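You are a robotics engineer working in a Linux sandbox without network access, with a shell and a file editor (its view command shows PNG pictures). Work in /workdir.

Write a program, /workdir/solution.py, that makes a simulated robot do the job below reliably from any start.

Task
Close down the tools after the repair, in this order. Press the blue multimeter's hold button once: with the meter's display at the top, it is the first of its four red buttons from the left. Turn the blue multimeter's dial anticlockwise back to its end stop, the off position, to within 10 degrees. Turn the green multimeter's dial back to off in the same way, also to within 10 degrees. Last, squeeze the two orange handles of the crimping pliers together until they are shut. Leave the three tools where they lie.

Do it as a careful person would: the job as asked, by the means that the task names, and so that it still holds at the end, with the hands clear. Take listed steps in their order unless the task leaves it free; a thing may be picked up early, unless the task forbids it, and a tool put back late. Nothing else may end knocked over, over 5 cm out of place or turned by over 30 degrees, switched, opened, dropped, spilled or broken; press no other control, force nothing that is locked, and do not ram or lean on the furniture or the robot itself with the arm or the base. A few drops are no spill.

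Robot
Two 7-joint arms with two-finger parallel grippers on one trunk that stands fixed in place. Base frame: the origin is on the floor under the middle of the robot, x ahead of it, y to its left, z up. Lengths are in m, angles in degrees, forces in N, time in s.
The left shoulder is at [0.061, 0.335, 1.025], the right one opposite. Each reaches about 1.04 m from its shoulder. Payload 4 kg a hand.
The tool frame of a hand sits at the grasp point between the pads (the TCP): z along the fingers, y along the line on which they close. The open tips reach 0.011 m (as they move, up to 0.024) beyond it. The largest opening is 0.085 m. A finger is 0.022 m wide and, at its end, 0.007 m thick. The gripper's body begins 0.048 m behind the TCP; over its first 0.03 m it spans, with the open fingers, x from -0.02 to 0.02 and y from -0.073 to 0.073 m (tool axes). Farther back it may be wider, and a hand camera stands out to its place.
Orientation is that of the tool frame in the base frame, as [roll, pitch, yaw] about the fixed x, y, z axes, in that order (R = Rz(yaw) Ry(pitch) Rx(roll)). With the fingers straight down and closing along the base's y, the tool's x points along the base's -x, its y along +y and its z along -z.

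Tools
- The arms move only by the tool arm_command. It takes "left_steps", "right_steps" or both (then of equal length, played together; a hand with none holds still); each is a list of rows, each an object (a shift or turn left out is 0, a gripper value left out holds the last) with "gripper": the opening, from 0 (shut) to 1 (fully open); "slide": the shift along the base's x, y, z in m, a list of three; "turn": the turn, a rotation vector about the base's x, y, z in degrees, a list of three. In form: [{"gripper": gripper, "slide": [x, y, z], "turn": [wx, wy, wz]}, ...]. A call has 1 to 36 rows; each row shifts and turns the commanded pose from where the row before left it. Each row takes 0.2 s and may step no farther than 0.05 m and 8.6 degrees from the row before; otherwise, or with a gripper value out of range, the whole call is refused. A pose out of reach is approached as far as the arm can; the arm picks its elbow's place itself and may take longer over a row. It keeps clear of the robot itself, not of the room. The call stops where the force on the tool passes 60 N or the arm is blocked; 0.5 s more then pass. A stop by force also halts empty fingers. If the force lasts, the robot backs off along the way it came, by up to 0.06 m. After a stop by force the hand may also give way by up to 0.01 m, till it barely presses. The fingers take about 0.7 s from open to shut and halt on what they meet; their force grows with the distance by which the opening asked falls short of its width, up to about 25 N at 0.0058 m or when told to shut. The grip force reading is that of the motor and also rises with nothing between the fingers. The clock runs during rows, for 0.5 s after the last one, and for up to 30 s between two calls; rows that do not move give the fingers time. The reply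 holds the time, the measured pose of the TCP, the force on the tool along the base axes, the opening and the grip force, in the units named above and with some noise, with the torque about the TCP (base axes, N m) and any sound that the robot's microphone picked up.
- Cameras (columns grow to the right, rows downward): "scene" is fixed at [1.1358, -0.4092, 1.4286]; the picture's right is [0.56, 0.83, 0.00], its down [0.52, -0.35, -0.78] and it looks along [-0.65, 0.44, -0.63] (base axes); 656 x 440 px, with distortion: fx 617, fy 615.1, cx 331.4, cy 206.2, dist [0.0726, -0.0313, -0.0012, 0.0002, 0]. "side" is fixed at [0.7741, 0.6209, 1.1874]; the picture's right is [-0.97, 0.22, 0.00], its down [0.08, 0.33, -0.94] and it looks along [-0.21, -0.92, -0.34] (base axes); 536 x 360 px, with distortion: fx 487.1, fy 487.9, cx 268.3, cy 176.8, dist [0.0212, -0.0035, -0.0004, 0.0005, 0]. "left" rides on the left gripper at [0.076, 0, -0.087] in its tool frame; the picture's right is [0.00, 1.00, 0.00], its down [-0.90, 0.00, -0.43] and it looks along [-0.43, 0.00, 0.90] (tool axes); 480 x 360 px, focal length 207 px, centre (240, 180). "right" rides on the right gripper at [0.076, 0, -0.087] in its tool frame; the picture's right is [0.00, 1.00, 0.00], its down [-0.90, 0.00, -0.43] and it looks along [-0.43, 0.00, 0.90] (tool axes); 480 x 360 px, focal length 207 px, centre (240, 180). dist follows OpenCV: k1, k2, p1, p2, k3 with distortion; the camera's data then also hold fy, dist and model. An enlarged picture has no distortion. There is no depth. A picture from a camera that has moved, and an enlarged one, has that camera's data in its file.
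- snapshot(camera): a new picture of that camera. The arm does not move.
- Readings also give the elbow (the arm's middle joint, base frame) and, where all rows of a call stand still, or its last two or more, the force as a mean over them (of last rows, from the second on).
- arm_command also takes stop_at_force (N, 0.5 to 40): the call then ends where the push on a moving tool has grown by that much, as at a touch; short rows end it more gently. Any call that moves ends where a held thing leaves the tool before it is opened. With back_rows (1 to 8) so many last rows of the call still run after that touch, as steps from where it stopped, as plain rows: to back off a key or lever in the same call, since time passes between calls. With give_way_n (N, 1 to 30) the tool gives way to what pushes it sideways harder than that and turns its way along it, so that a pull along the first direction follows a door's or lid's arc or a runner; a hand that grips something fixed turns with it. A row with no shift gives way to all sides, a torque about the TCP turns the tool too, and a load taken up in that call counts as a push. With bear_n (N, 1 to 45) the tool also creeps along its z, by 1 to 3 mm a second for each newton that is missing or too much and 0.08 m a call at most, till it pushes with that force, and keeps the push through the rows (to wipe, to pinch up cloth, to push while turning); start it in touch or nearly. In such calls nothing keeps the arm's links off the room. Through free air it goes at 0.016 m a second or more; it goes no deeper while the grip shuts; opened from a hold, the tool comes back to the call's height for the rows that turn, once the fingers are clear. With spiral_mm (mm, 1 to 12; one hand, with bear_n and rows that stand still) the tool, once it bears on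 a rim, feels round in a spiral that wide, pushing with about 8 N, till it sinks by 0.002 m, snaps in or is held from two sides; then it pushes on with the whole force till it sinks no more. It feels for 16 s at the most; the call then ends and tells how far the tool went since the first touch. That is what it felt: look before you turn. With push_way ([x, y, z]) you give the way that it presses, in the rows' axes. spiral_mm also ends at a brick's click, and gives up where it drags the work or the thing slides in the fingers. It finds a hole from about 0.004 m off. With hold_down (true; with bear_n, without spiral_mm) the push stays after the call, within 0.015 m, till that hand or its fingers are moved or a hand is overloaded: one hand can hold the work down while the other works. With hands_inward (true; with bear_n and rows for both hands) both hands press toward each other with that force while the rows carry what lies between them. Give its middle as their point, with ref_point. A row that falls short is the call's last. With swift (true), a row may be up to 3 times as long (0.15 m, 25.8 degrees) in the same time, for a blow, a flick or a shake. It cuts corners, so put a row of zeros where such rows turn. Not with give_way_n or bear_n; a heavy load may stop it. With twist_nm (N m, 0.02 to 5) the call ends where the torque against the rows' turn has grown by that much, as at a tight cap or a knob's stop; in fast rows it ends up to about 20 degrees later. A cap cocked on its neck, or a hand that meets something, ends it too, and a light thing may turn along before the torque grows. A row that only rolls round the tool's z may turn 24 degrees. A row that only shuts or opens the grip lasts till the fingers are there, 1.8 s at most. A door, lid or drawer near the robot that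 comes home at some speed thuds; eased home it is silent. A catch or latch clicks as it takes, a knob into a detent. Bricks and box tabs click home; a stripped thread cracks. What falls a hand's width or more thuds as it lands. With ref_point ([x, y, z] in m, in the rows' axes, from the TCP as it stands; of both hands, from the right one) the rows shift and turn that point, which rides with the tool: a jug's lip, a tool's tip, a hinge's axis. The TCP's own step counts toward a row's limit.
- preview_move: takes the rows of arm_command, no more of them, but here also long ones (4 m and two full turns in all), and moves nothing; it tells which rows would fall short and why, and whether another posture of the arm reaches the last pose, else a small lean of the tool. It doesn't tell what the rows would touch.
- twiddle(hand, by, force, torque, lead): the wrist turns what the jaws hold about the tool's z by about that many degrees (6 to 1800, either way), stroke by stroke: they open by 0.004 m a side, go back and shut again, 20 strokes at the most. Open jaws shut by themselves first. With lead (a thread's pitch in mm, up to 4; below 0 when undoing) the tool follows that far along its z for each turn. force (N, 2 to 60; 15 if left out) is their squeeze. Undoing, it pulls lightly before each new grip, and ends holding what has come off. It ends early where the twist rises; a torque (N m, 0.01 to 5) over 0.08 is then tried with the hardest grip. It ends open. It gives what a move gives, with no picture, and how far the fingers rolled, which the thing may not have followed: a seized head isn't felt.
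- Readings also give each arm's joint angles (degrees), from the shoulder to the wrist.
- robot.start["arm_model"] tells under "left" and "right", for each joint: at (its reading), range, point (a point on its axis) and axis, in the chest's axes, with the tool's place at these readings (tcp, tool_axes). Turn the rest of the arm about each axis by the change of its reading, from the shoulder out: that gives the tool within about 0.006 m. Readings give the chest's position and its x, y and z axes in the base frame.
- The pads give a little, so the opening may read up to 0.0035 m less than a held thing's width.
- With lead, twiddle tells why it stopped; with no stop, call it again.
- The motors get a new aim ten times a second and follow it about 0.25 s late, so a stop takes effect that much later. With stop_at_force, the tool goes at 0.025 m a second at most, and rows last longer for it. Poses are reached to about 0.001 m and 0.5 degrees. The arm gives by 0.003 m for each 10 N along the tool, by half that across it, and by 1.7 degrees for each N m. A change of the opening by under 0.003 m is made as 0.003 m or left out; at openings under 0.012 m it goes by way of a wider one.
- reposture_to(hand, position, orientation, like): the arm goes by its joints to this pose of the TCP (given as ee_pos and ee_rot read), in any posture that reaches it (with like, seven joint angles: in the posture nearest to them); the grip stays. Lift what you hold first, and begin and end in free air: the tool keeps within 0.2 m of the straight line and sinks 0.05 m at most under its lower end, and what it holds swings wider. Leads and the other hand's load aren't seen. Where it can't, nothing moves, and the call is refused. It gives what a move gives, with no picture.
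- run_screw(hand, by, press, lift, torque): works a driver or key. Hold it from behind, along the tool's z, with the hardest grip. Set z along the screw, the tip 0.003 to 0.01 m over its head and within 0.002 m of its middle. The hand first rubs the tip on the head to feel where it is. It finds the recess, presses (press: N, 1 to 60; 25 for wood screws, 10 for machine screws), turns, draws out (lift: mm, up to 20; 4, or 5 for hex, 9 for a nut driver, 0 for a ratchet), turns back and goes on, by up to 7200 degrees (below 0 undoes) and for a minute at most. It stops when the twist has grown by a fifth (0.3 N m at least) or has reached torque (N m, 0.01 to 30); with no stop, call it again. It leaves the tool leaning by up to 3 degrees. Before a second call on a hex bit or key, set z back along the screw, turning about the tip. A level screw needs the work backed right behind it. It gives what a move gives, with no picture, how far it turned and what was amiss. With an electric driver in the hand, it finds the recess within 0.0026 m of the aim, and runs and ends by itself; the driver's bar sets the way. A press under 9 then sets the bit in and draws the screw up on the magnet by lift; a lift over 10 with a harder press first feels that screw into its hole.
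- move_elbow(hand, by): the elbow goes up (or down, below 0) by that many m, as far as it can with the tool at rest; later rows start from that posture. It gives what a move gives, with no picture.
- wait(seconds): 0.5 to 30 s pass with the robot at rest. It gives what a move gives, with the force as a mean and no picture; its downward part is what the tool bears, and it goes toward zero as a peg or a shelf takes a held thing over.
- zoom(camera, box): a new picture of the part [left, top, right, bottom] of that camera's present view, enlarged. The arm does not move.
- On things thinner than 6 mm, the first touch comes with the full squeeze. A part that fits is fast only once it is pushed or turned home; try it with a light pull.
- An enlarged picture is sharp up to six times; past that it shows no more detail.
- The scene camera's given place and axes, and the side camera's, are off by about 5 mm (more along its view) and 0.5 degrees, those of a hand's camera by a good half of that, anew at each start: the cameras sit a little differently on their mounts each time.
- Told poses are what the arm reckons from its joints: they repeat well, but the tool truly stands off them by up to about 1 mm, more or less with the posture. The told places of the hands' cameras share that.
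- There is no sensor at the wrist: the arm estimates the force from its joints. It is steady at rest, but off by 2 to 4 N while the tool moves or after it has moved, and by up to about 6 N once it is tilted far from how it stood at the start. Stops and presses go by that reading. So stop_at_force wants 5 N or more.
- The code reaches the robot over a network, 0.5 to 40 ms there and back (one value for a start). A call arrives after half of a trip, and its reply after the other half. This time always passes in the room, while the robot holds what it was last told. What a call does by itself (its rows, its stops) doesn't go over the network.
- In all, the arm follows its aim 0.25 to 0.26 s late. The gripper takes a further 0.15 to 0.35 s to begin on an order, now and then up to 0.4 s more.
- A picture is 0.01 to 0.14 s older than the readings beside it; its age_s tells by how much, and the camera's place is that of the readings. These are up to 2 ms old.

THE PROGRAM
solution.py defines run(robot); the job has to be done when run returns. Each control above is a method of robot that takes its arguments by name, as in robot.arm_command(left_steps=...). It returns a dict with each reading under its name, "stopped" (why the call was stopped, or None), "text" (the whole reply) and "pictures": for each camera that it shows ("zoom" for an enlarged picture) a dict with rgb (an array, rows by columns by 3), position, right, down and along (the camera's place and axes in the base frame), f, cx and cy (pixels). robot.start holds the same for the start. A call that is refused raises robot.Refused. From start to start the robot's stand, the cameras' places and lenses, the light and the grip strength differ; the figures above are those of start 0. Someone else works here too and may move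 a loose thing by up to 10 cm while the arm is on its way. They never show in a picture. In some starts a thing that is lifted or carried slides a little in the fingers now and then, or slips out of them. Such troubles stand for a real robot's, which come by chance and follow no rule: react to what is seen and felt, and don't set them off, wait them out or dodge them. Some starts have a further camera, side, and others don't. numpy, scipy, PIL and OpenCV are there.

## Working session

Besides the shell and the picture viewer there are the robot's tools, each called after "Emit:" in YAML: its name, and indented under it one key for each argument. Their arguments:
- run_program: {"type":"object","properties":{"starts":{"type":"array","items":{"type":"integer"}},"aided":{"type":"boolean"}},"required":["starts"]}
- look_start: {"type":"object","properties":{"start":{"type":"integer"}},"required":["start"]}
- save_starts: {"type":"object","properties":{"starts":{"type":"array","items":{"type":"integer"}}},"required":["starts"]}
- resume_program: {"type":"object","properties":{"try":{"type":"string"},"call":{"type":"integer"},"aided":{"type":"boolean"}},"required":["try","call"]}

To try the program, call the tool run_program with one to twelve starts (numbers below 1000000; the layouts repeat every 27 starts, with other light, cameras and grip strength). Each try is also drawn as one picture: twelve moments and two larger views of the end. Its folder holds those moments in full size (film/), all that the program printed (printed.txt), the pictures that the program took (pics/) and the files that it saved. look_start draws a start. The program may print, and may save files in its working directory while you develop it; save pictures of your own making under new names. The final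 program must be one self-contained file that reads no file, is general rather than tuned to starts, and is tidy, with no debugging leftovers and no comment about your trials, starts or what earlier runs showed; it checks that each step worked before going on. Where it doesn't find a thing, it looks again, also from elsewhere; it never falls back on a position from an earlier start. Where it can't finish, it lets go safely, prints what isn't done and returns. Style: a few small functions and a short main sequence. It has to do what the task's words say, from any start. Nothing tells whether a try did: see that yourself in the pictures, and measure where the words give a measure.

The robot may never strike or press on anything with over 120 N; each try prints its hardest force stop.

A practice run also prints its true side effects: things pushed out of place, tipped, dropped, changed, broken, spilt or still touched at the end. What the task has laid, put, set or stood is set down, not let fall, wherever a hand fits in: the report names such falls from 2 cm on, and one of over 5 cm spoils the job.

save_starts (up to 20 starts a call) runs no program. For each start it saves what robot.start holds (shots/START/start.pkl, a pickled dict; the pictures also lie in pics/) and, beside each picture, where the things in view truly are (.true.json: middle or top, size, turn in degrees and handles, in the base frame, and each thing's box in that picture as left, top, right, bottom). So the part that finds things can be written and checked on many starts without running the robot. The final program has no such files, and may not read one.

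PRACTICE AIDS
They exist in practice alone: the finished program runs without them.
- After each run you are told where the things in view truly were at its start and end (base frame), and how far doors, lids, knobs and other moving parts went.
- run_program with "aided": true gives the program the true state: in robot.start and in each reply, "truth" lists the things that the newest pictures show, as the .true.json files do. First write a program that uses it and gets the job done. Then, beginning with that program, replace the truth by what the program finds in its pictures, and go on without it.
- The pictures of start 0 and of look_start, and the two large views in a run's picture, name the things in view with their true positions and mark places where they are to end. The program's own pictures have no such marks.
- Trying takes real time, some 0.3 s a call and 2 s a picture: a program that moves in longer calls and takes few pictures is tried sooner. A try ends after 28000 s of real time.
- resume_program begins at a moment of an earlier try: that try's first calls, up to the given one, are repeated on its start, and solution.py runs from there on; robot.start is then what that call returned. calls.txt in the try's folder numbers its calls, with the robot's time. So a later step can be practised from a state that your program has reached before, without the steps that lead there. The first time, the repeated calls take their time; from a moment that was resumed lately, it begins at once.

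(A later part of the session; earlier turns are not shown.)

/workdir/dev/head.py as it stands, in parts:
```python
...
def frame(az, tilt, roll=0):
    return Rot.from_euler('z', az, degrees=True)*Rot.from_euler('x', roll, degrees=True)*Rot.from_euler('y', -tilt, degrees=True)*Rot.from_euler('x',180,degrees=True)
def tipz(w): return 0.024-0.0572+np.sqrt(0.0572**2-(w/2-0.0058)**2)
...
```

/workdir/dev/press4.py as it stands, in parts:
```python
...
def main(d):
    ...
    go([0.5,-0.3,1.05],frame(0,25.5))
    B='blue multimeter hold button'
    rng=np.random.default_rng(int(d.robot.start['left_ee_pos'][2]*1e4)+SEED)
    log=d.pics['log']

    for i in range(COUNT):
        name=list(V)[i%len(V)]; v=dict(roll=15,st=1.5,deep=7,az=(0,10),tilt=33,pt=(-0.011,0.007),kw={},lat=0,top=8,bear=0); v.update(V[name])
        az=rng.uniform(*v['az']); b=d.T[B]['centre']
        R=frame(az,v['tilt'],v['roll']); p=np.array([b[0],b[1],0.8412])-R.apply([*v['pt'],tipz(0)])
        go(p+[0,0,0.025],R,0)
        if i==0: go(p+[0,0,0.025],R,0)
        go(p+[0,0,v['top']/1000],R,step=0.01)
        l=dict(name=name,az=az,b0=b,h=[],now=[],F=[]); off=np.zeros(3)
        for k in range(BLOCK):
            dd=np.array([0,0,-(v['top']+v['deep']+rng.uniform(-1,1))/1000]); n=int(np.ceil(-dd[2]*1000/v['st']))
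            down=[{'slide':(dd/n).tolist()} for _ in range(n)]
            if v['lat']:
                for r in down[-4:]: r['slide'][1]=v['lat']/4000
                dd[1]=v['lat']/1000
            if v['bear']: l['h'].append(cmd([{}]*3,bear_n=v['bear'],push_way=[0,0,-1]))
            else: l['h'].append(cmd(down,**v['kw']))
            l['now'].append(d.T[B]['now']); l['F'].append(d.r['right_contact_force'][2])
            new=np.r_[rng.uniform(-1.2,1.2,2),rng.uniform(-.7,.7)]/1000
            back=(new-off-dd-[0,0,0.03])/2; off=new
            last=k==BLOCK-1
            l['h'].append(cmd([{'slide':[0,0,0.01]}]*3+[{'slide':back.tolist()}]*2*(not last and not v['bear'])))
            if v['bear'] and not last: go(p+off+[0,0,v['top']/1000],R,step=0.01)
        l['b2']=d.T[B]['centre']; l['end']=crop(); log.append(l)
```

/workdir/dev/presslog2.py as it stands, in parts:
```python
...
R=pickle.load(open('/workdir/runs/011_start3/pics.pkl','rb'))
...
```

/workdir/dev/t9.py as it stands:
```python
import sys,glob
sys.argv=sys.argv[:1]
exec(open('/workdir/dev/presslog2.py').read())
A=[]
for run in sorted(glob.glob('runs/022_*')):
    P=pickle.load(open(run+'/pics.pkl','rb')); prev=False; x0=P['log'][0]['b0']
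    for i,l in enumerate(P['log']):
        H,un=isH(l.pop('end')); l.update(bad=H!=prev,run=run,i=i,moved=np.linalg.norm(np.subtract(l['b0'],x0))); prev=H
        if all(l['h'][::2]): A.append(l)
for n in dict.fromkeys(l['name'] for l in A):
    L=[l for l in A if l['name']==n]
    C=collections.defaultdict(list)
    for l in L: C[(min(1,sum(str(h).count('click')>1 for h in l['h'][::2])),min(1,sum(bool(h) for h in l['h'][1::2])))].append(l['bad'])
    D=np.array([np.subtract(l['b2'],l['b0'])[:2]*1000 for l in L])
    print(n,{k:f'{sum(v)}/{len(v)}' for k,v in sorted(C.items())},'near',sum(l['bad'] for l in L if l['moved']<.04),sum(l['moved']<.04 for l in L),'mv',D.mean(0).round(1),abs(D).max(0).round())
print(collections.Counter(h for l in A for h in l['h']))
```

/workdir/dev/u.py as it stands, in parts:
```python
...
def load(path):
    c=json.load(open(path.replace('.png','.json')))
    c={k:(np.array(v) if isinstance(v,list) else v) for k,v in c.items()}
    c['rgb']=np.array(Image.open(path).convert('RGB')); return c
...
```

```bash
cd /workdir && cat >> dev/t9.py <<'E'
from head import frame,tipz
print()
def dist(l):
    t={'t28':28,'t40':40,'t40s8':40}.get(l['name'],33); R=frame(l['az'],t,15)
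    return np.linalg.norm(np.array(l['b0'])-R.apply([-0.011,0.007,tipz(0)+LEN])-[0.061,-0.335,1.025])
m=pickle.load(open('shots/0/start.pkl','rb'))['arm_model']['right']; LEN=np.linalg.norm(np.subtract(m['tcp'],m['point'][5])); print(LEN)
def by(S,f,name):
    C=collections.defaultdict(list)
    for l in S: C[f(l)].append(l['bad'] or any(str(h).count('click')>1 for h in l['h']))
    print(name,' '.join(f"{k}:{sum(v)}/{len(v)}" for k,v in sorted(C.items())))
for g in(['t28'],['old'],['t40'],['slow'],['s3','s5'],['s8','s16'],['t40s8'],['hard']):
    S=[l for l in A if l['name'] in g]
    by(S,lambda l:round(dist(l)*50)/50,g[0]+' dist')
    by(S,lambda l:int(l['moved']*50)*2,'    moved')
    by(S,lambda l:int(l['az']//2*2),'    az')
E
python3 dev/t9.py | tail -25
```

```text
0.3095012924044098
t28 dist 0.68:1/7 0.7:2/22 0.72:8/19 0.74:1/2
    moved 0:10/43 2:1/5 4:1/2
    az -8:1/9 -6:3/11 -4:5/24 -2:3/6
old dist 0.66:1/8 0.68:1/21 0.7:2/21 0.72:1/14 0.74:6/7
    moved 0:2/44 2:2/9 4:3/8 6:2/7 8:2/3
    az 0:2/14 2:0/10 4:4/12 6:3/15 8:2/20
t40 dist 0.62:1/6 0.64:0/18 0.66:0/18 0.68:0/15 0.7:2/12 0.72:24/72 0.74:2/3
    moved 0:1/39 2:0/12 4:5/12 6:12/42 8:6/24 10:5/15
    az 0:3/32 2:4/24 4:10/27 6:8/32 8:4/29
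slow dist 0.66:0/7 0.68:1/18 0.7:1/18 0.72:1/16 0.74:2/6
    moved 0:2/37 2:0/9 4:3/10 6:0/6 8:0/3
    az 0:1/13 2:1/10 4:3/23 6:0/8 8:0/11
s3 dist 0.66:0/16 0.68:9/42 0.7:7/40 0.72:10/31 0.74:8/11
    moved 0:13/87 2:5/19 4:6/17 6:8/13 8:2/4
    az 0:6/28 2:7/29 4:7/30 6:7/27 8:7/26
s8 dist 0.66:0/15 0.68:0/43 0.7:1/38 0.72:0/32 0.74:5/12
    moved 0:1/83 2:0/22 4:2/16 6:1/13 8:2/6
    az 0:0/29 2:1/30 4:3/34 6:0/24 8:2/23
t40s8 dist 0.62:1/6 0.64:1/18 0.66:1/16 0.68:1/17 0.7:2/12 0.72:18/70 0.74:0/5
    moved 0:3/39 2:0/12 4:3/13 6:6/41 8:6/24 10:6/15
    az 0:4/22 2:5/32 4:6/25 6:3/31 8:6/34
hard dist 0.66:2/6 0.68:7/19 0.7:10/17 0.72:1/17 0.74:1/8
    moved 0:19/37 2:0/8 4:1/10 6:1/8 8:0/4
    az 0:5/19 2:2/10 4:6/17 6:2/9 8:6/12
```

```bash
cd /workdir && python3 - <<'E'
s=open('dev/press4.py').read()
s=s.replace("""        R=frame(az,v['tilt'],v['roll']); p=np.array([b[0],b[1],0.8412])-R.apply([*v['pt'],tipz(0)])
""","""        if 'dist' in v: az+=np.degrees(np.arctan2(b[1]+0.335,b[0]-0.061))
        for tilt in (range(25,56) if 'dist' in v else [v['tilt']]):
            R=frame(az,tilt,v['roll']); p=np.array([b[0],b[1]+v.get('dy',0),0.8412])-R.apply([*v['pt'],tipz(0)])
            if np.linalg.norm(p-R.apply([0,0,0.3095])-[0.061,-0.335,1.025])<v.get('dist',9): break
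""").replace("l=dict(name=name,az=az,","l=dict(name=name,az=az,tilt=tilt,stop=[],").replace("l['now'].append","l['stop'].append(d.r['stopped']); l['now'].append")
s=s.replace("[{'slide':[0,0,0.01]}]*3+[{'slide':back.tolist()}]*2","[{'slide':[0,0,0.01]}]*2+[{'slide':back.tolist()}]*2").replace("-dd-[0,0,0.03])","-dd-[0,0,0.02])")
open('dev/press4.py','w').write(s)
E
(cat dev/head.py dev/u.py dev/press4.py; cat <<'E'
COUNT=6*50; SEED=3; BLOCK=6
K=dict(az=(-22,-12),top=4,kw=dict(stop_at_force=25))
V={'66':dict(K,dist=.66),'66slow':dict(K,dist=.66,st=.6),'62':dict(K,dist=.62),'62slow':dict(K,dist=.62,st=.6),
'edge':dict(K,dist=.66,st=1,roll=0,pt=(-0.011,0),dy=0.0015,az=(-10,0)),'r7':dict(K,dist=.66,st=1,roll=8,az=(-14,-4))}
E
) > solution.py
```

```text
(no output)
```

Emit:
run_program:
  starts: [1,2,3,4,9,11,7]
  aided: true

```text
start 1: the program ran to its end; ended at 8625 s after 4503 calls; force stops 0; side effects: meter was pushed out of place; picture: runs/023_start1/film.png
truly, at the start (base frame, m): blue multimeter hold button middle [0.843, 0.055, 0.84], slid to -0.0 (shut 0.0, open 0.002); blue multimeter dial middle [0.8, 0.03, 0.843], turned to 90.0 degrees (shut 0.0, open 180.0); green multimeter dial middle [0.82, 0.21, 0.843], turned to 135.0 degrees (shut 0.0, open 180.0); crimping pliers handle middle [0.726, -0.138, 0.808], turned to 24.0 degrees (shut 0.0, open 28.0); black bench probe middle [0.715, 0.139, 0.83], turned -138.0 degrees; red lead plug middle [0.751, 0.188, 0.842], turned -90.0 degrees; black lead plug middle [0.751, 0.21, 0.842], turned -90.0 degrees
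truly, at the end (base frame, m): blue multimeter hold button middle [0.937, 0.112, 0.84], slid to -0.0 (shut 0.0, open 0.002); blue multimeter dial middle [0.893, 0.088, 0.843], turned to 90.0 degrees (shut 0.0, open 180.0); green multimeter dial middle [0.82, 0.21, 0.843], turned to 135.0 degrees (shut 0.0, open 180.0); crimping pliers handle middle [0.726, -0.138, 0.808], turned to 24.0 degrees (shut 0.0, open 28.0); blue multimeter light button middle [0.936, 0.095, 0.84], slid to -0.0 (shut 0.0, open 0.002); blue multimeter max button middle [0.935, 0.078, 0.84], slid to -0.0 (shut 0.0, open 0.002); blue multimeter rel button middle [0.935, 0.061, 0.84], slid to -0.0 (shut 0.0, open 0.002); blue multimeter middle [0.91, 0.088, 0.819], turned -92.0 degrees; red bench lead middle [0.879, 0.158, 0.81]; green multimeter rel button middle [0.863, 0.185, 0.84], slid to -0.0 (shut 0.0, open 0.002); green multimeter max button middle [0.863, 0.202, 0.84], slid to -0.0 (shut 0.0, open 0.002); green multimeter light button middle [0.863, 0.218, 0.84], slid to -0.0 (shut 0.0, open 0.002); red bench probe middle [0.803, 0.148, 0.806], turned -167.0 degrees; green multimeter middle [0.837, 0.21, 0.819], turned -90.0 degrees; green multimeter hold button middle [0.863, 0.235, 0.84], slid to -0.0 (shut 0.0, open 0.002); red lead plug middle [0.751, 0.188, 0.842], turned -90.0 degrees
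truly, parts that move: blue multimeter hold button slides from 0 (shut) to 2 (open) mm: -0 at the start, -0 to 1.5 on the way, -0 at the end; blue multimeter dial turns from 0 (shut) to 180 (open) degrees: 90 at the start, 90 to 90 on the way, 90 at the end; green multimeter dial turns from 0 (shut) to 180 (open) degrees: 135 at the start, 135 to 135 on the way, 135 at the end; crimping pliers handle turns from 0 (shut) to 28 (open) degrees: 24 at the start, 24 to 24 on the way, 24 at the end; blue multimeter light button slides from 0 (shut) to 2 (open) mm: -0 at the start, -0 to -0 on the way, -0 at the end; blue multimeter max button slides from 0 (shut) to 2 (open) mm: -0 at the start, -0 to -0 on the way, -0 at the end; blue multimeter rel button slides from 0 (shut) to 2 (open) mm: -0 at the start, -0 to -0 on the way, -0 at the end; green multimeter rel button slides from 0 (shut) to 2 (open) mm: -0 at the start, -0 to -0 on the way, -0 at the end

start 2: the program ran to its end; ended at 8587 s after 4503 calls; force stops 0; side effects: none; picture: runs/023_start2/film.png
truly, at the start (base frame, m): blue multimeter hold button middle [0.843, 0.005, 0.84], slid to -0.0 (shut 0.0, open 0.002); blue multimeter dial middle [0.8, -0.02, 0.843], turned to 90.0 degrees (shut 0.0, open 180.0); green multimeter dial middle [0.82, 0.16, 0.843], turned to 135.0 degrees (shut 0.0, open 180.0); crimping pliers handle middle [0.726, -0.188, 0.808], turned to 24.0 degrees (shut 0.0, open 28.0); black bench probe middle [0.715, 0.089, 0.83], turned -138.0 degrees; red lead plug middle [0.751, 0.138, 0.842], turned -90.0 degrees; black lead plug middle [0.751, 0.16, 0.842], turned -90.0 degrees; red bench probe middle [0.775, 0.101, 0.806], turned 175.0 degrees
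truly, at the end (base frame, m): blue multimeter hold button middle [0.83, 0.03, 0.84], slid to -0.0 (shut 0.0, open 0.002); blue multimeter dial middle [0.79, 0.0, 0.843], turned to 90.0 degrees (shut 0.0, open 180.0); green multimeter dial middle [0.82, 0.16, 0.843], turned to 135.0 degrees (shut 0.0, open 180.0); crimping pliers handle middle [0.726, -0.188, 0.808], turned to 24.0 degrees (shut 0.0, open 28.0); blue multimeter light button middle [0.832, 0.013, 0.84], slid to -0.0 (shut 0.0, open 0.002); blue multimeter max button middle [0.834, -0.004, 0.84], slid to -0.0 (shut 0.0, open 0.002); blue multimeter rel button middle [0.835, -0.021, 0.84], slid to -0.0 (shut 0.0, open 0.002); blue multimeter middle [0.807, 0.002, 0.819], turned -83.0 degrees; red bench lead middle [0.862, 0.084, 0.81]; red bench probe middle [0.771, 0.105, 0.806], turned -176.0 degrees; green multimeter rel button middle [0.863, 0.135, 0.84], slid to -0.0 (shut 0.0, open 0.002); black bench probe middle [0.715, 0.089, 0.83], turned -138.0 degrees; red lead plug middle [0.751, 0.138, 0.842], turned -90.0 degrees; green multimeter max button middle [0.863, 0.151, 0.84], slid to -0.0 (shut 0.0, open 0.002); green multimeter middle [0.837, 0.16, 0.819], turned -90.0 degrees; green multimeter light button middle [0.863, 0.168, 0.84], slid to -0.0 (shut 0.0, open 0.002)
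truly, parts that move: blue multimeter hold button slides from 0 (shut) to 2 (open) mm: -0 at the start, -0 to 1.5 on the way, -0 at the end; blue multimeter dial turns from 0 (shut) to 180 (open) degrees: 90 at the start, 90 to 90 on the way, 90 at the end; green multimeter dial turns from 0 (shut) to 180 (open) degrees: 135 at the start, 135 to 135 on the way, 135 at the end; crimping pliers handle turns from 0 (shut) to 28 (open) degrees: 24 at the start, 24 to 24 on the way, 24 at the end; blue multimeter light button slides from 0 (shut) to 2 (open) mm: -0 at the start, -0 to -0 on the way, -0 at the end; blue multimeter max button slides from 0 (shut) to 2 (open) mm: -0 at the start, -0 to -0 on the way, -0 at the end; blue multimeter rel button slides from 0 (shut) to 2 (open) mm: -0 at the start, -0 to -0 on the way, -0 at the end; green multimeter rel button slides from 0 (shut) to 2 (open) mm: -0 at the start, -0 to -0 on the way, -0 at the end

start 3: the program ran to its end; ended at 8591 s after 4503 calls; force stops 0; side effects: none; picture: runs/023_start3/film.png
truly, at the start (base frame, m): blue multimeter hold button middle [0.843, -0.045, 0.84], slid to -0.0 (shut 0.0, open 0.002); blue multimeter dial middle [0.8, -0.07, 0.843], turned to 90.0 degrees (shut 0.0, open 180.0); green multimeter dial middle [0.82, 0.11, 0.843], turned to 135.0 degrees (shut 0.0, open 180.0); crimping pliers handle middle [0.726, -0.238, 0.808], turned to 24.0 degrees (shut 0.0, open 28.0); black bench probe middle [0.715, 0.039, 0.83], turned -138.0 degrees; black lead plug middle [0.751, 0.11, 0.842], turned -90.0 degrees; red lead plug middle [0.751, 0.088, 0.842], turned -90.0 degrees; black bench lead middle [0.806, 0.155, 0.831]; red bench probe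 middle [0.775, 0.051, 0.806], turned 175.0 degrees
truly, at the end (base frame, m): blue multimeter hold button middle [0.856, -0.014, 0.84], slid to -0.0 (shut 0.0, open 0.002); blue multimeter dial middle [0.815, -0.043, 0.843], turned to 90.0 degrees (shut 0.0, open 180.0); green multimeter dial middle [0.82, 0.11, 0.843], turned to 135.0 degrees (shut 0.0, open 180.0); crimping pliers handle middle [0.726, -0.238, 0.808], turned to 24.0 degrees (shut 0.0, open 28.0); blue multimeter light button middle [0.857, -0.031, 0.84], slid to -0.0 (shut 0.0, open 0.002); blue multimeter max button middle [0.859, -0.048, 0.84], slid to -0.0 (shut 0.0, open 0.002); blue multimeter rel button middle [0.86, -0.065, 0.84], slid to -0.0 (shut 0.0, open 0.002); blue multimeter middle [0.832, -0.041, 0.819], turned -86.0 degrees; red bench lead middle [0.865, 0.04, 0.809]; green multimeter rel button middle [0.863, 0.085, 0.84], slid to -0.0 (shut 0.0, open 0.002); green multimeter max button middle [0.863, 0.101, 0.84], slid to -0.0 (shut 0.0, open 0.002); red bench probe middle [0.773, 0.06, 0.806], turned -177.0 degrees; green multimeter middle [0.837, 0.11, 0.819], turned -90.0 degrees; green multimeter light button middle [0.863, 0.118, 0.84], slid to -0.0 (shut 0.0, open 0.002); red lead plug middle [0.751, 0.088, 0.842], turned -90.0 degrees; black bench probe middle [0.716, 0.039, 0.828], turned -139.0 degrees
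truly, parts that move: blue multimeter hold button slides from 0 (shut) to 2 (open) mm: -0 at the start, -0 to 1.5 on the way, -0 at the end; blue multimeter dial turns from 0 (shut) to 180 (open) degrees: 90 at the start, 90 to 90 on the way, 90 at the end; green multimeter dial turns from 0 (shut) to 180 (open) degrees: 135 at the start, 135 to 135 on the way, 135 at the end; crimping pliers handle turns from 0 (shut) to 28 (open) degrees: 24 at the start, 24 to 24 on the way, 24 at the end; blue multimeter light button slides from 0 (shut) to 2 (open) mm: -0 at the start, -0 to -0 on the way, -0 at the end; blue multimeter max button slides from 0 (shut) to 2 (open) mm: -0 at the start, -0 to -0 on the way, -0 at the end; blue multimeter rel button slides from 0 (shut) to 2 (open) mm: -0 at the start, -0 to -0 on the way, -0 at the end; green multimeter rel button slides from 0 (shut) to 2 (open) mm: -0 at the start, -0 to -0 on the way, -0 at the end

start 4: the program ran to its end; ended at 8578 s after 4503 calls; force stops 0; side effects: meter was pushed out of place; picture: runs/023_start4/film.png
truly, at the start (base frame, m): blue multimeter hold button middle [0.843, 0.055, 0.84], slid to -0.0 (shut 0.0, open 0.002); blue multimeter dial middle [0.8, 0.03, 0.843], turned to 90.0 degrees (shut 0.0, open 180.0); green multimeter dial middle [0.82, 0.21, 0.843], turned to 135.0 degrees (shut 0.0, open 180.0); crimping pliers handle middle [0.726, -0.138, 0.808], turned to 24.0 degrees (shut 0.0, open 28.0); black bench probe middle [0.715, 0.139, 0.83], turned -138.0 degrees; red lead plug middle [0.751, 0.188, 0.842], turned -90.0 degrees; black lead plug middle [0.751, 0.21, 0.842], turned -90.0 degrees; red bench probe middle [0.775, 0.151,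 0.806], turned 175.0 degrees
truly, at the end (base frame, m): blue multimeter hold button middle [0.874, 0.107, 0.84], slid to -0.0 (shut 0.0, open 0.002); blue multimeter dial middle [0.829, 0.085, 0.843], turned to 90.0 degrees (shut 0.0, open 180.0); green multimeter dial middle [0.82, 0.21, 0.843], turned to 135.0 degrees (shut 0.0, open 180.0); crimping pliers handle middle [0.726, -0.138, 0.808], turned to 24.0 degrees (shut 0.0, open 28.0); blue multimeter light button middle [0.873, 0.09, 0.84], slid to -0.0 (shut 0.0, open 0.002); blue multimeter max button middle [0.872, 0.073, 0.84], slid to -0.0 (shut 0.0, open 0.002); blue multimeter middle [0.846, 0.083, 0.819], turned -94.0 degrees; blue multimeter rel button middle [0.87, 0.056, 0.84], slid to -0.0 (shut 0.0, open 0.002); red bench lead middle [0.866, 0.147, 0.81]; green multimeter rel button middle [0.863, 0.185, 0.84], slid to -0.0 (shut 0.0, open 0.002); green multimeter max button middle [0.863, 0.201, 0.84], slid to -0.0 (shut 0.0, open 0.002); green multimeter light button middle [0.863, 0.218, 0.84], slid to -0.0 (shut 0.0, open 0.002); green multimeter middle [0.837, 0.21, 0.819], turned -90.0 degrees; red bench probe middle [0.767, 0.156, 0.807], turned -173.0 degrees; green multimeter hold button middle [0.863, 0.235, 0.84], slid to -0.0 (shut 0.0, open 0.002); red lead plug middle [0.751, 0.188, 0.842], turned -90.0 degrees
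truly, parts that move: blue multimeter hold button slides from 0 (shut) to 2 (open) mm: -0 at the start, -0 to 1.5 on the way, -0 at the end; blue multimeter dial turns from 0 (shut) to 180 (open) degrees: 90 at the start, 90 to 90 on the way, 90 at the end; green multimeter dial turns from 0 (shut) to 180 (open) degrees: 135 at the start, 135 to 135 on the way, 135 at the end; crimping pliers handle turns from 0 (shut) to 28 (open) degrees: 24 at the start, 24 to 24 on the way, 24 at the end; blue multimeter light button slides from 0 (shut) to 2 (open) mm: -0 at the start, -0 to -0 on the way, -0 at the end; blue multimeter max button slides from 0 (shut) to 2 (open) mm: -0 at the start, -0 to -0 on the way, -0 at the end; blue multimeter rel button slides from 0 (shut) to 2 (open) mm: -0 at the start, -0 to -0 on the way, -0 at the end; green multimeter rel button slides from 0 (shut) to 2 (open) mm: -0 at the start, -0 to -0 on the way, -0 at the end

start 9: the program ran to its end; ended at 8539 s after 4503 calls; force stops 0; side effects: none; picture: runs/023_start9/film.png
truly, at the start (base frame, m): blue multimeter hold button middle [0.843, -0.045, 0.84], slid to -0.0 (shut 0.0, open 0.002); blue multimeter dial middle [0.8, -0.07, 0.843], turned to 90.0 degrees (shut 0.0, open 180.0); green multimeter dial middle [0.82, 0.11, 0.843], turned to 135.0 degrees (shut 0.0, open 180.0); crimping pliers handle middle [0.726, -0.238, 0.808], turned to 24.0 degrees (shut 0.0, open 28.0); black bench probe middle [0.715, 0.039, 0.83], turned -138.0 degrees; black lead plug middle [0.751, 0.11, 0.842], turned -90.0 degrees; red lead plug middle [0.751, 0.088, 0.842], turned -90.0 degrees; black bench lead middle [0.806, 0.155, 0.831]; red bench probe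 middle [0.775, 0.051, 0.806], turned 175.0 degrees
truly, at the end (base frame, m): blue multimeter hold button middle [0.839, -0.01, 0.84], slid to -0.0 (shut 0.0, open 0.002); blue multimeter dial middle [0.799, -0.04, 0.843], turned to 90.0 degrees (shut 0.0, open 180.0); green multimeter dial middle [0.82, 0.11, 0.843], turned to 135.0 degrees (shut 0.0, open 180.0); crimping pliers handle middle [0.726, -0.238, 0.808], turned to 24.0 degrees (shut 0.0, open 28.0); blue multimeter light button middle [0.841, -0.026, 0.84], slid to -0.0 (shut 0.0, open 0.002); blue multimeter max button middle [0.843, -0.043, 0.84], slid to -0.0 (shut 0.0, open 0.002); blue multimeter rel button middle [0.845, -0.06, 0.84], slid to -0.0 (shut 0.0, open 0.002); blue multimeter middle [0.816, -0.038, 0.819], turned -83.0 degrees; red bench lead middle [0.861, 0.038, 0.809]; green multimeter rel button middle [0.863, 0.085, 0.84], slid to -0.0 (shut 0.0, open 0.002); red bench probe middle [0.764, 0.059, 0.807], turned -177.0 degrees; green multimeter max button middle [0.863, 0.102, 0.84], slid to -0.0 (shut 0.0, open 0.002); red lead plug middle [0.751, 0.088, 0.842], turned -90.0 degrees; black bench probe middle [0.715, 0.039, 0.83], turned -138.0 degrees; green multimeter middle [0.837, 0.11, 0.819], turned -90.0 degrees; green multimeter light button middle [0.863, 0.118, 0.84], slid to -0.0 (shut 0.0, open 0.002)
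truly, parts that move: blue multimeter hold button slides from 0 (shut) to 2 (open) mm: -0 at the start, -0 to 1.5 on the way, -0 at the end; blue multimeter dial turns from 0 (shut) to 180 (open) degrees: 90 at the start, 90 to 90 on the way, 90 at the end; green multimeter dial turns from 0 (shut) to 180 (open) degrees: 135 at the start, 135 to 135 on the way, 135 at the end; crimping pliers handle turns from 0 (shut) to 28 (open) degrees: 24 at the start, 24 to 24 on the way, 24 at the end; blue multimeter light button slides from 0 (shut) to 2 (open) mm: -0 at the start, -0 to -0 on the way, -0 at the end; blue multimeter max button slides from 0 (shut) to 2 (open) mm: -0 at the start, -0 to -0 on the way, -0 at the end; blue multimeter rel button slides from 0 (shut) to 2 (open) mm: -0 at the start, -0 to -0 on the way, -0 at the end; green multimeter rel button slides from 0 (shut) to 2 (open) mm: -0 at the start, -0 to -0 on the way, -0 at the end

start 11: the program ran to its end; ended at 8587 s after 4503 calls; force stops 0; side effects: meter was pushed out of place; picture: runs/023_start11/film.png
truly, at the start (base frame, m): blue multimeter hold button middle [0.843, 0.005, 0.84], slid to -0.0 (shut 0.0, open 0.002); blue multimeter dial middle [0.8, -0.02, 0.843], turned to 90.0 degrees (shut 0.0, open 180.0); green multimeter dial middle [0.82, 0.16, 0.843], turned to 135.0 degrees (shut 0.0, open 180.0); crimping pliers handle middle [0.726, -0.188, 0.808], turned to 24.0 degrees (shut 0.0, open 28.0); crimping pliers middle [0.783, -0.202, 0.808], turned -90.0 degrees; black bench probe middle [0.715, 0.089, 0.83], turned -138.0 degrees; black lead plug middle [0.751, 0.16, 0.842], turned -90.0 degrees; red lead plug middle [0.751, 0.138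, 0.842], turned -90.0 degrees
truly, at the end (base frame, m): blue multimeter hold button middle [0.891, 0.045, 0.84], slid to -0.0 (shut 0.0, open 0.002); blue multimeter dial middle [0.847, 0.021, 0.843], turned to 90.0 degrees (shut 0.0, open 180.0); green multimeter dial middle [0.82, 0.16, 0.843], turned to 135.0 degrees (shut 0.0, open 180.0); crimping pliers handle middle [0.726, -0.188, 0.808], turned to 24.0 degrees (shut 0.0, open 28.0); blue multimeter light button middle [0.891, 0.028, 0.84], slid to -0.0 (shut 0.0, open 0.002); blue multimeter max button middle [0.89, 0.011, 0.84], slid to -0.0 (shut 0.0, open 0.002); blue multimeter rel button middle [0.889, -0.005, 0.84], slid to -0.0 (shut 0.0, open 0.002); blue multimeter middle [0.864, 0.021, 0.819], turned -92.0 degrees; red bench lead middle [0.874, 0.097, 0.81]; green multimeter rel button middle [0.863, 0.135, 0.84], slid to -0.0 (shut 0.0, open 0.002); green multimeter max button middle [0.863, 0.151, 0.84], slid to -0.0 (shut 0.0, open 0.002); red bench probe middle [0.794, 0.101, 0.805], turned -170.0 degrees; green multimeter light button middle [0.863, 0.168, 0.84], slid to -0.0 (shut 0.0, open 0.002); green multimeter middle [0.837, 0.16, 0.819], turned -90.0 degrees; green multimeter hold button middle [0.863, 0.185, 0.84], slid to -0.0 (shut 0.0, open 0.002); red lead plug middle [0.751, 0.138, 0.842], turned -90.0 degrees
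truly, parts that move: blue multimeter hold button slides from 0 (shut) to 2 (open) mm: -0 at the start, -0 to 1.5 on the way, -0 at the end; blue multimeter dial turns from 0 (shut) to 180 (open) degrees: 90 at the start, 90 to 90 on the way, 90 at the end; green multimeter dial turns from 0 (shut) to 180 (open) degrees: 135 at the start, 135 to 135 on the way, 135 at the end; crimping pliers handle turns from 0 (shut) to 28 (open) degrees: 24 at the start, 24 to 24 on the way, 24 at the end; blue multimeter rel button slides from 0 (shut) to 2 (open) mm: -0 at the start, -0 to -0 on the way, -0 at the end; blue multimeter max button slides from 0 (shut) to 2 (open) mm: -0 at the start, -0 to -0 on the way, -0 at the end; blue multimeter light button slides from 0 (shut) to 2 (open) mm: -0 at the start, -0 to -0 on the way, -0 at the end; green multimeter rel button slides from 0 (shut) to 2 (open) mm: -0 at the start, -0 to -0 on the way, -0 at the end

start 7: the program ran to its end; ended at 8533 s after 4503 calls; force stops 0; side effects: meter was pushed out of place; picture: runs/023_start7/film.png
truly, at the start (base frame, m): blue multimeter hold button middle [0.843, 0.055, 0.84], slid to -0.0 (shut 0.0, open 0.002); blue multimeter dial middle [0.8, 0.03, 0.843], turned to 90.0 degrees (shut 0.0, open 180.0); green multimeter dial middle [0.82, 0.21, 0.843], turned to 135.0 degrees (shut 0.0, open 180.0); crimping pliers handle middle [0.726, -0.138, 0.808], turned to 24.0 degrees (shut 0.0, open 28.0); black bench probe middle [0.715, 0.139, 0.83], turned -138.0 degrees; red lead plug middle [0.751, 0.188, 0.842], turned -90.0 degrees; black lead plug middle [0.751, 0.21, 0.842], turned -90.0 degrees
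truly, at the end (base frame, m): blue multimeter hold button middle [0.943, 0.108, 0.84], slid to -0.0 (shut 0.0, open 0.002); blue multimeter dial middle [0.899, 0.085, 0.843], turned to 90.0 degrees (shut 0.0, open 180.0); green multimeter dial middle [0.82, 0.21, 0.843], turned to 135.0 degrees (shut 0.0, open 180.0); crimping pliers handle middle [0.726, -0.138, 0.808], turned to 24.0 degrees (shut 0.0, open 28.0); blue multimeter light button middle [0.942, 0.091, 0.84], slid to -0.0 (shut 0.0, open 0.002); blue multimeter max button middle [0.941, 0.074, 0.84], slid to -0.0 (shut 0.0, open 0.002); blue multimeter rel button middle [0.94, 0.057, 0.84], slid to -0.0 (shut 0.0, open 0.002); blue multimeter middle [0.916, 0.084, 0.819], turned -93.0 degrees; red bench lead middle [0.874, 0.155, 0.81]; green multimeter rel button middle [0.863, 0.185, 0.84], slid to -0.0 (shut 0.0, open 0.002); green multimeter max button middle [0.863, 0.202, 0.84], slid to -0.0 (shut 0.0, open 0.002); green multimeter light button middle [0.863, 0.218, 0.84], slid to -0.0 (shut 0.0, open 0.002); green multimeter middle [0.837, 0.21, 0.819], turned -90.0 degrees; green multimeter hold button middle [0.863, 0.235, 0.84], slid to -0.0 (shut 0.0, open 0.002); red bench probe middle [0.791, 0.152, 0.805], turned -171.0 degrees; car fuse middle [0.987, -0.052, 0.802], turned -60.0 degrees
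truly, parts that move: blue multimeter hold button slides from 0 (shut) to 2 (open) mm: -0 at the start, -0 to 1.5 on the way, -0 at the end; blue multimeter dial turns from 0 (shut) to 180 (open) degrees: 90 at the start, 90 to 90 on the way, 90 at the end; green multimeter dial turns from 0 (shut) to 180 (open) degrees: 135 at the start, 135 to 135 on the way, 135 at the end; crimping pliers handle turns from 0 (shut) to 28 (open) degrees: 24 at the start, 24 to 24 on the way, 24 at the end; blue multimeter light button slides from 0 (shut) to 2 (open) mm: -0 at the start, -0 to -0 on the way, -0 at the end; blue multimeter max button slides from 0 (shut) to 2 (open) mm: -0 at the start, -0 to -0 on the way, -0 at the end; blue multimeter rel button slides from 0 (shut) to 2 (open) mm: -0 at the start, -0 to -0 on the way, -0 at the end; green multimeter rel button slides from 0 (shut) to 2 (open) mm: -0 at the start, -0 to -0 on the way, -0 at the end
```

```bash
cd /workdir; python3 dev/presslog4.py runs/023_start{1,4,7,2,11,3,9}
```

```text
66 {'mv': 39, 'n': 2100, 'BAD': 33, 'multi': 2} F 6.0 [3, 4, 11, 3, 3, 4, 5]
66slow {'mv': -8, 'n': 2100, 'BAD': 13, 'multi': 2, 'kick': 3} F 6.8 [0, 2, 3, 1, 3, 1, 3]
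62 {'mv': 36, 'n': 2100, 'BAD': 76, 'multi': 4, 'kick': 25} F 6.0 [17, 17, 14, 8, 13, 5, 2]
62slow {'mv': 10, 'n': 2100, 'BAD': 17, 'multi': 1, 'kick': 9} F 7.0 [3, 3, 0, 3, 2, 2, 4]
edge {'mv': 146, 'n': 2100, 'BAD': 47, 'multi': 31, 'kick': 24} F 6.9 [6, 6, 11, 2, 9, 5, 8]
r7 {'mv': 46, 'n': 2100, 'BAD': 27, 'multi': 1, 'kick': 6} F 6.4 [4, 4, 7, 2, 3, 3, 4]
```

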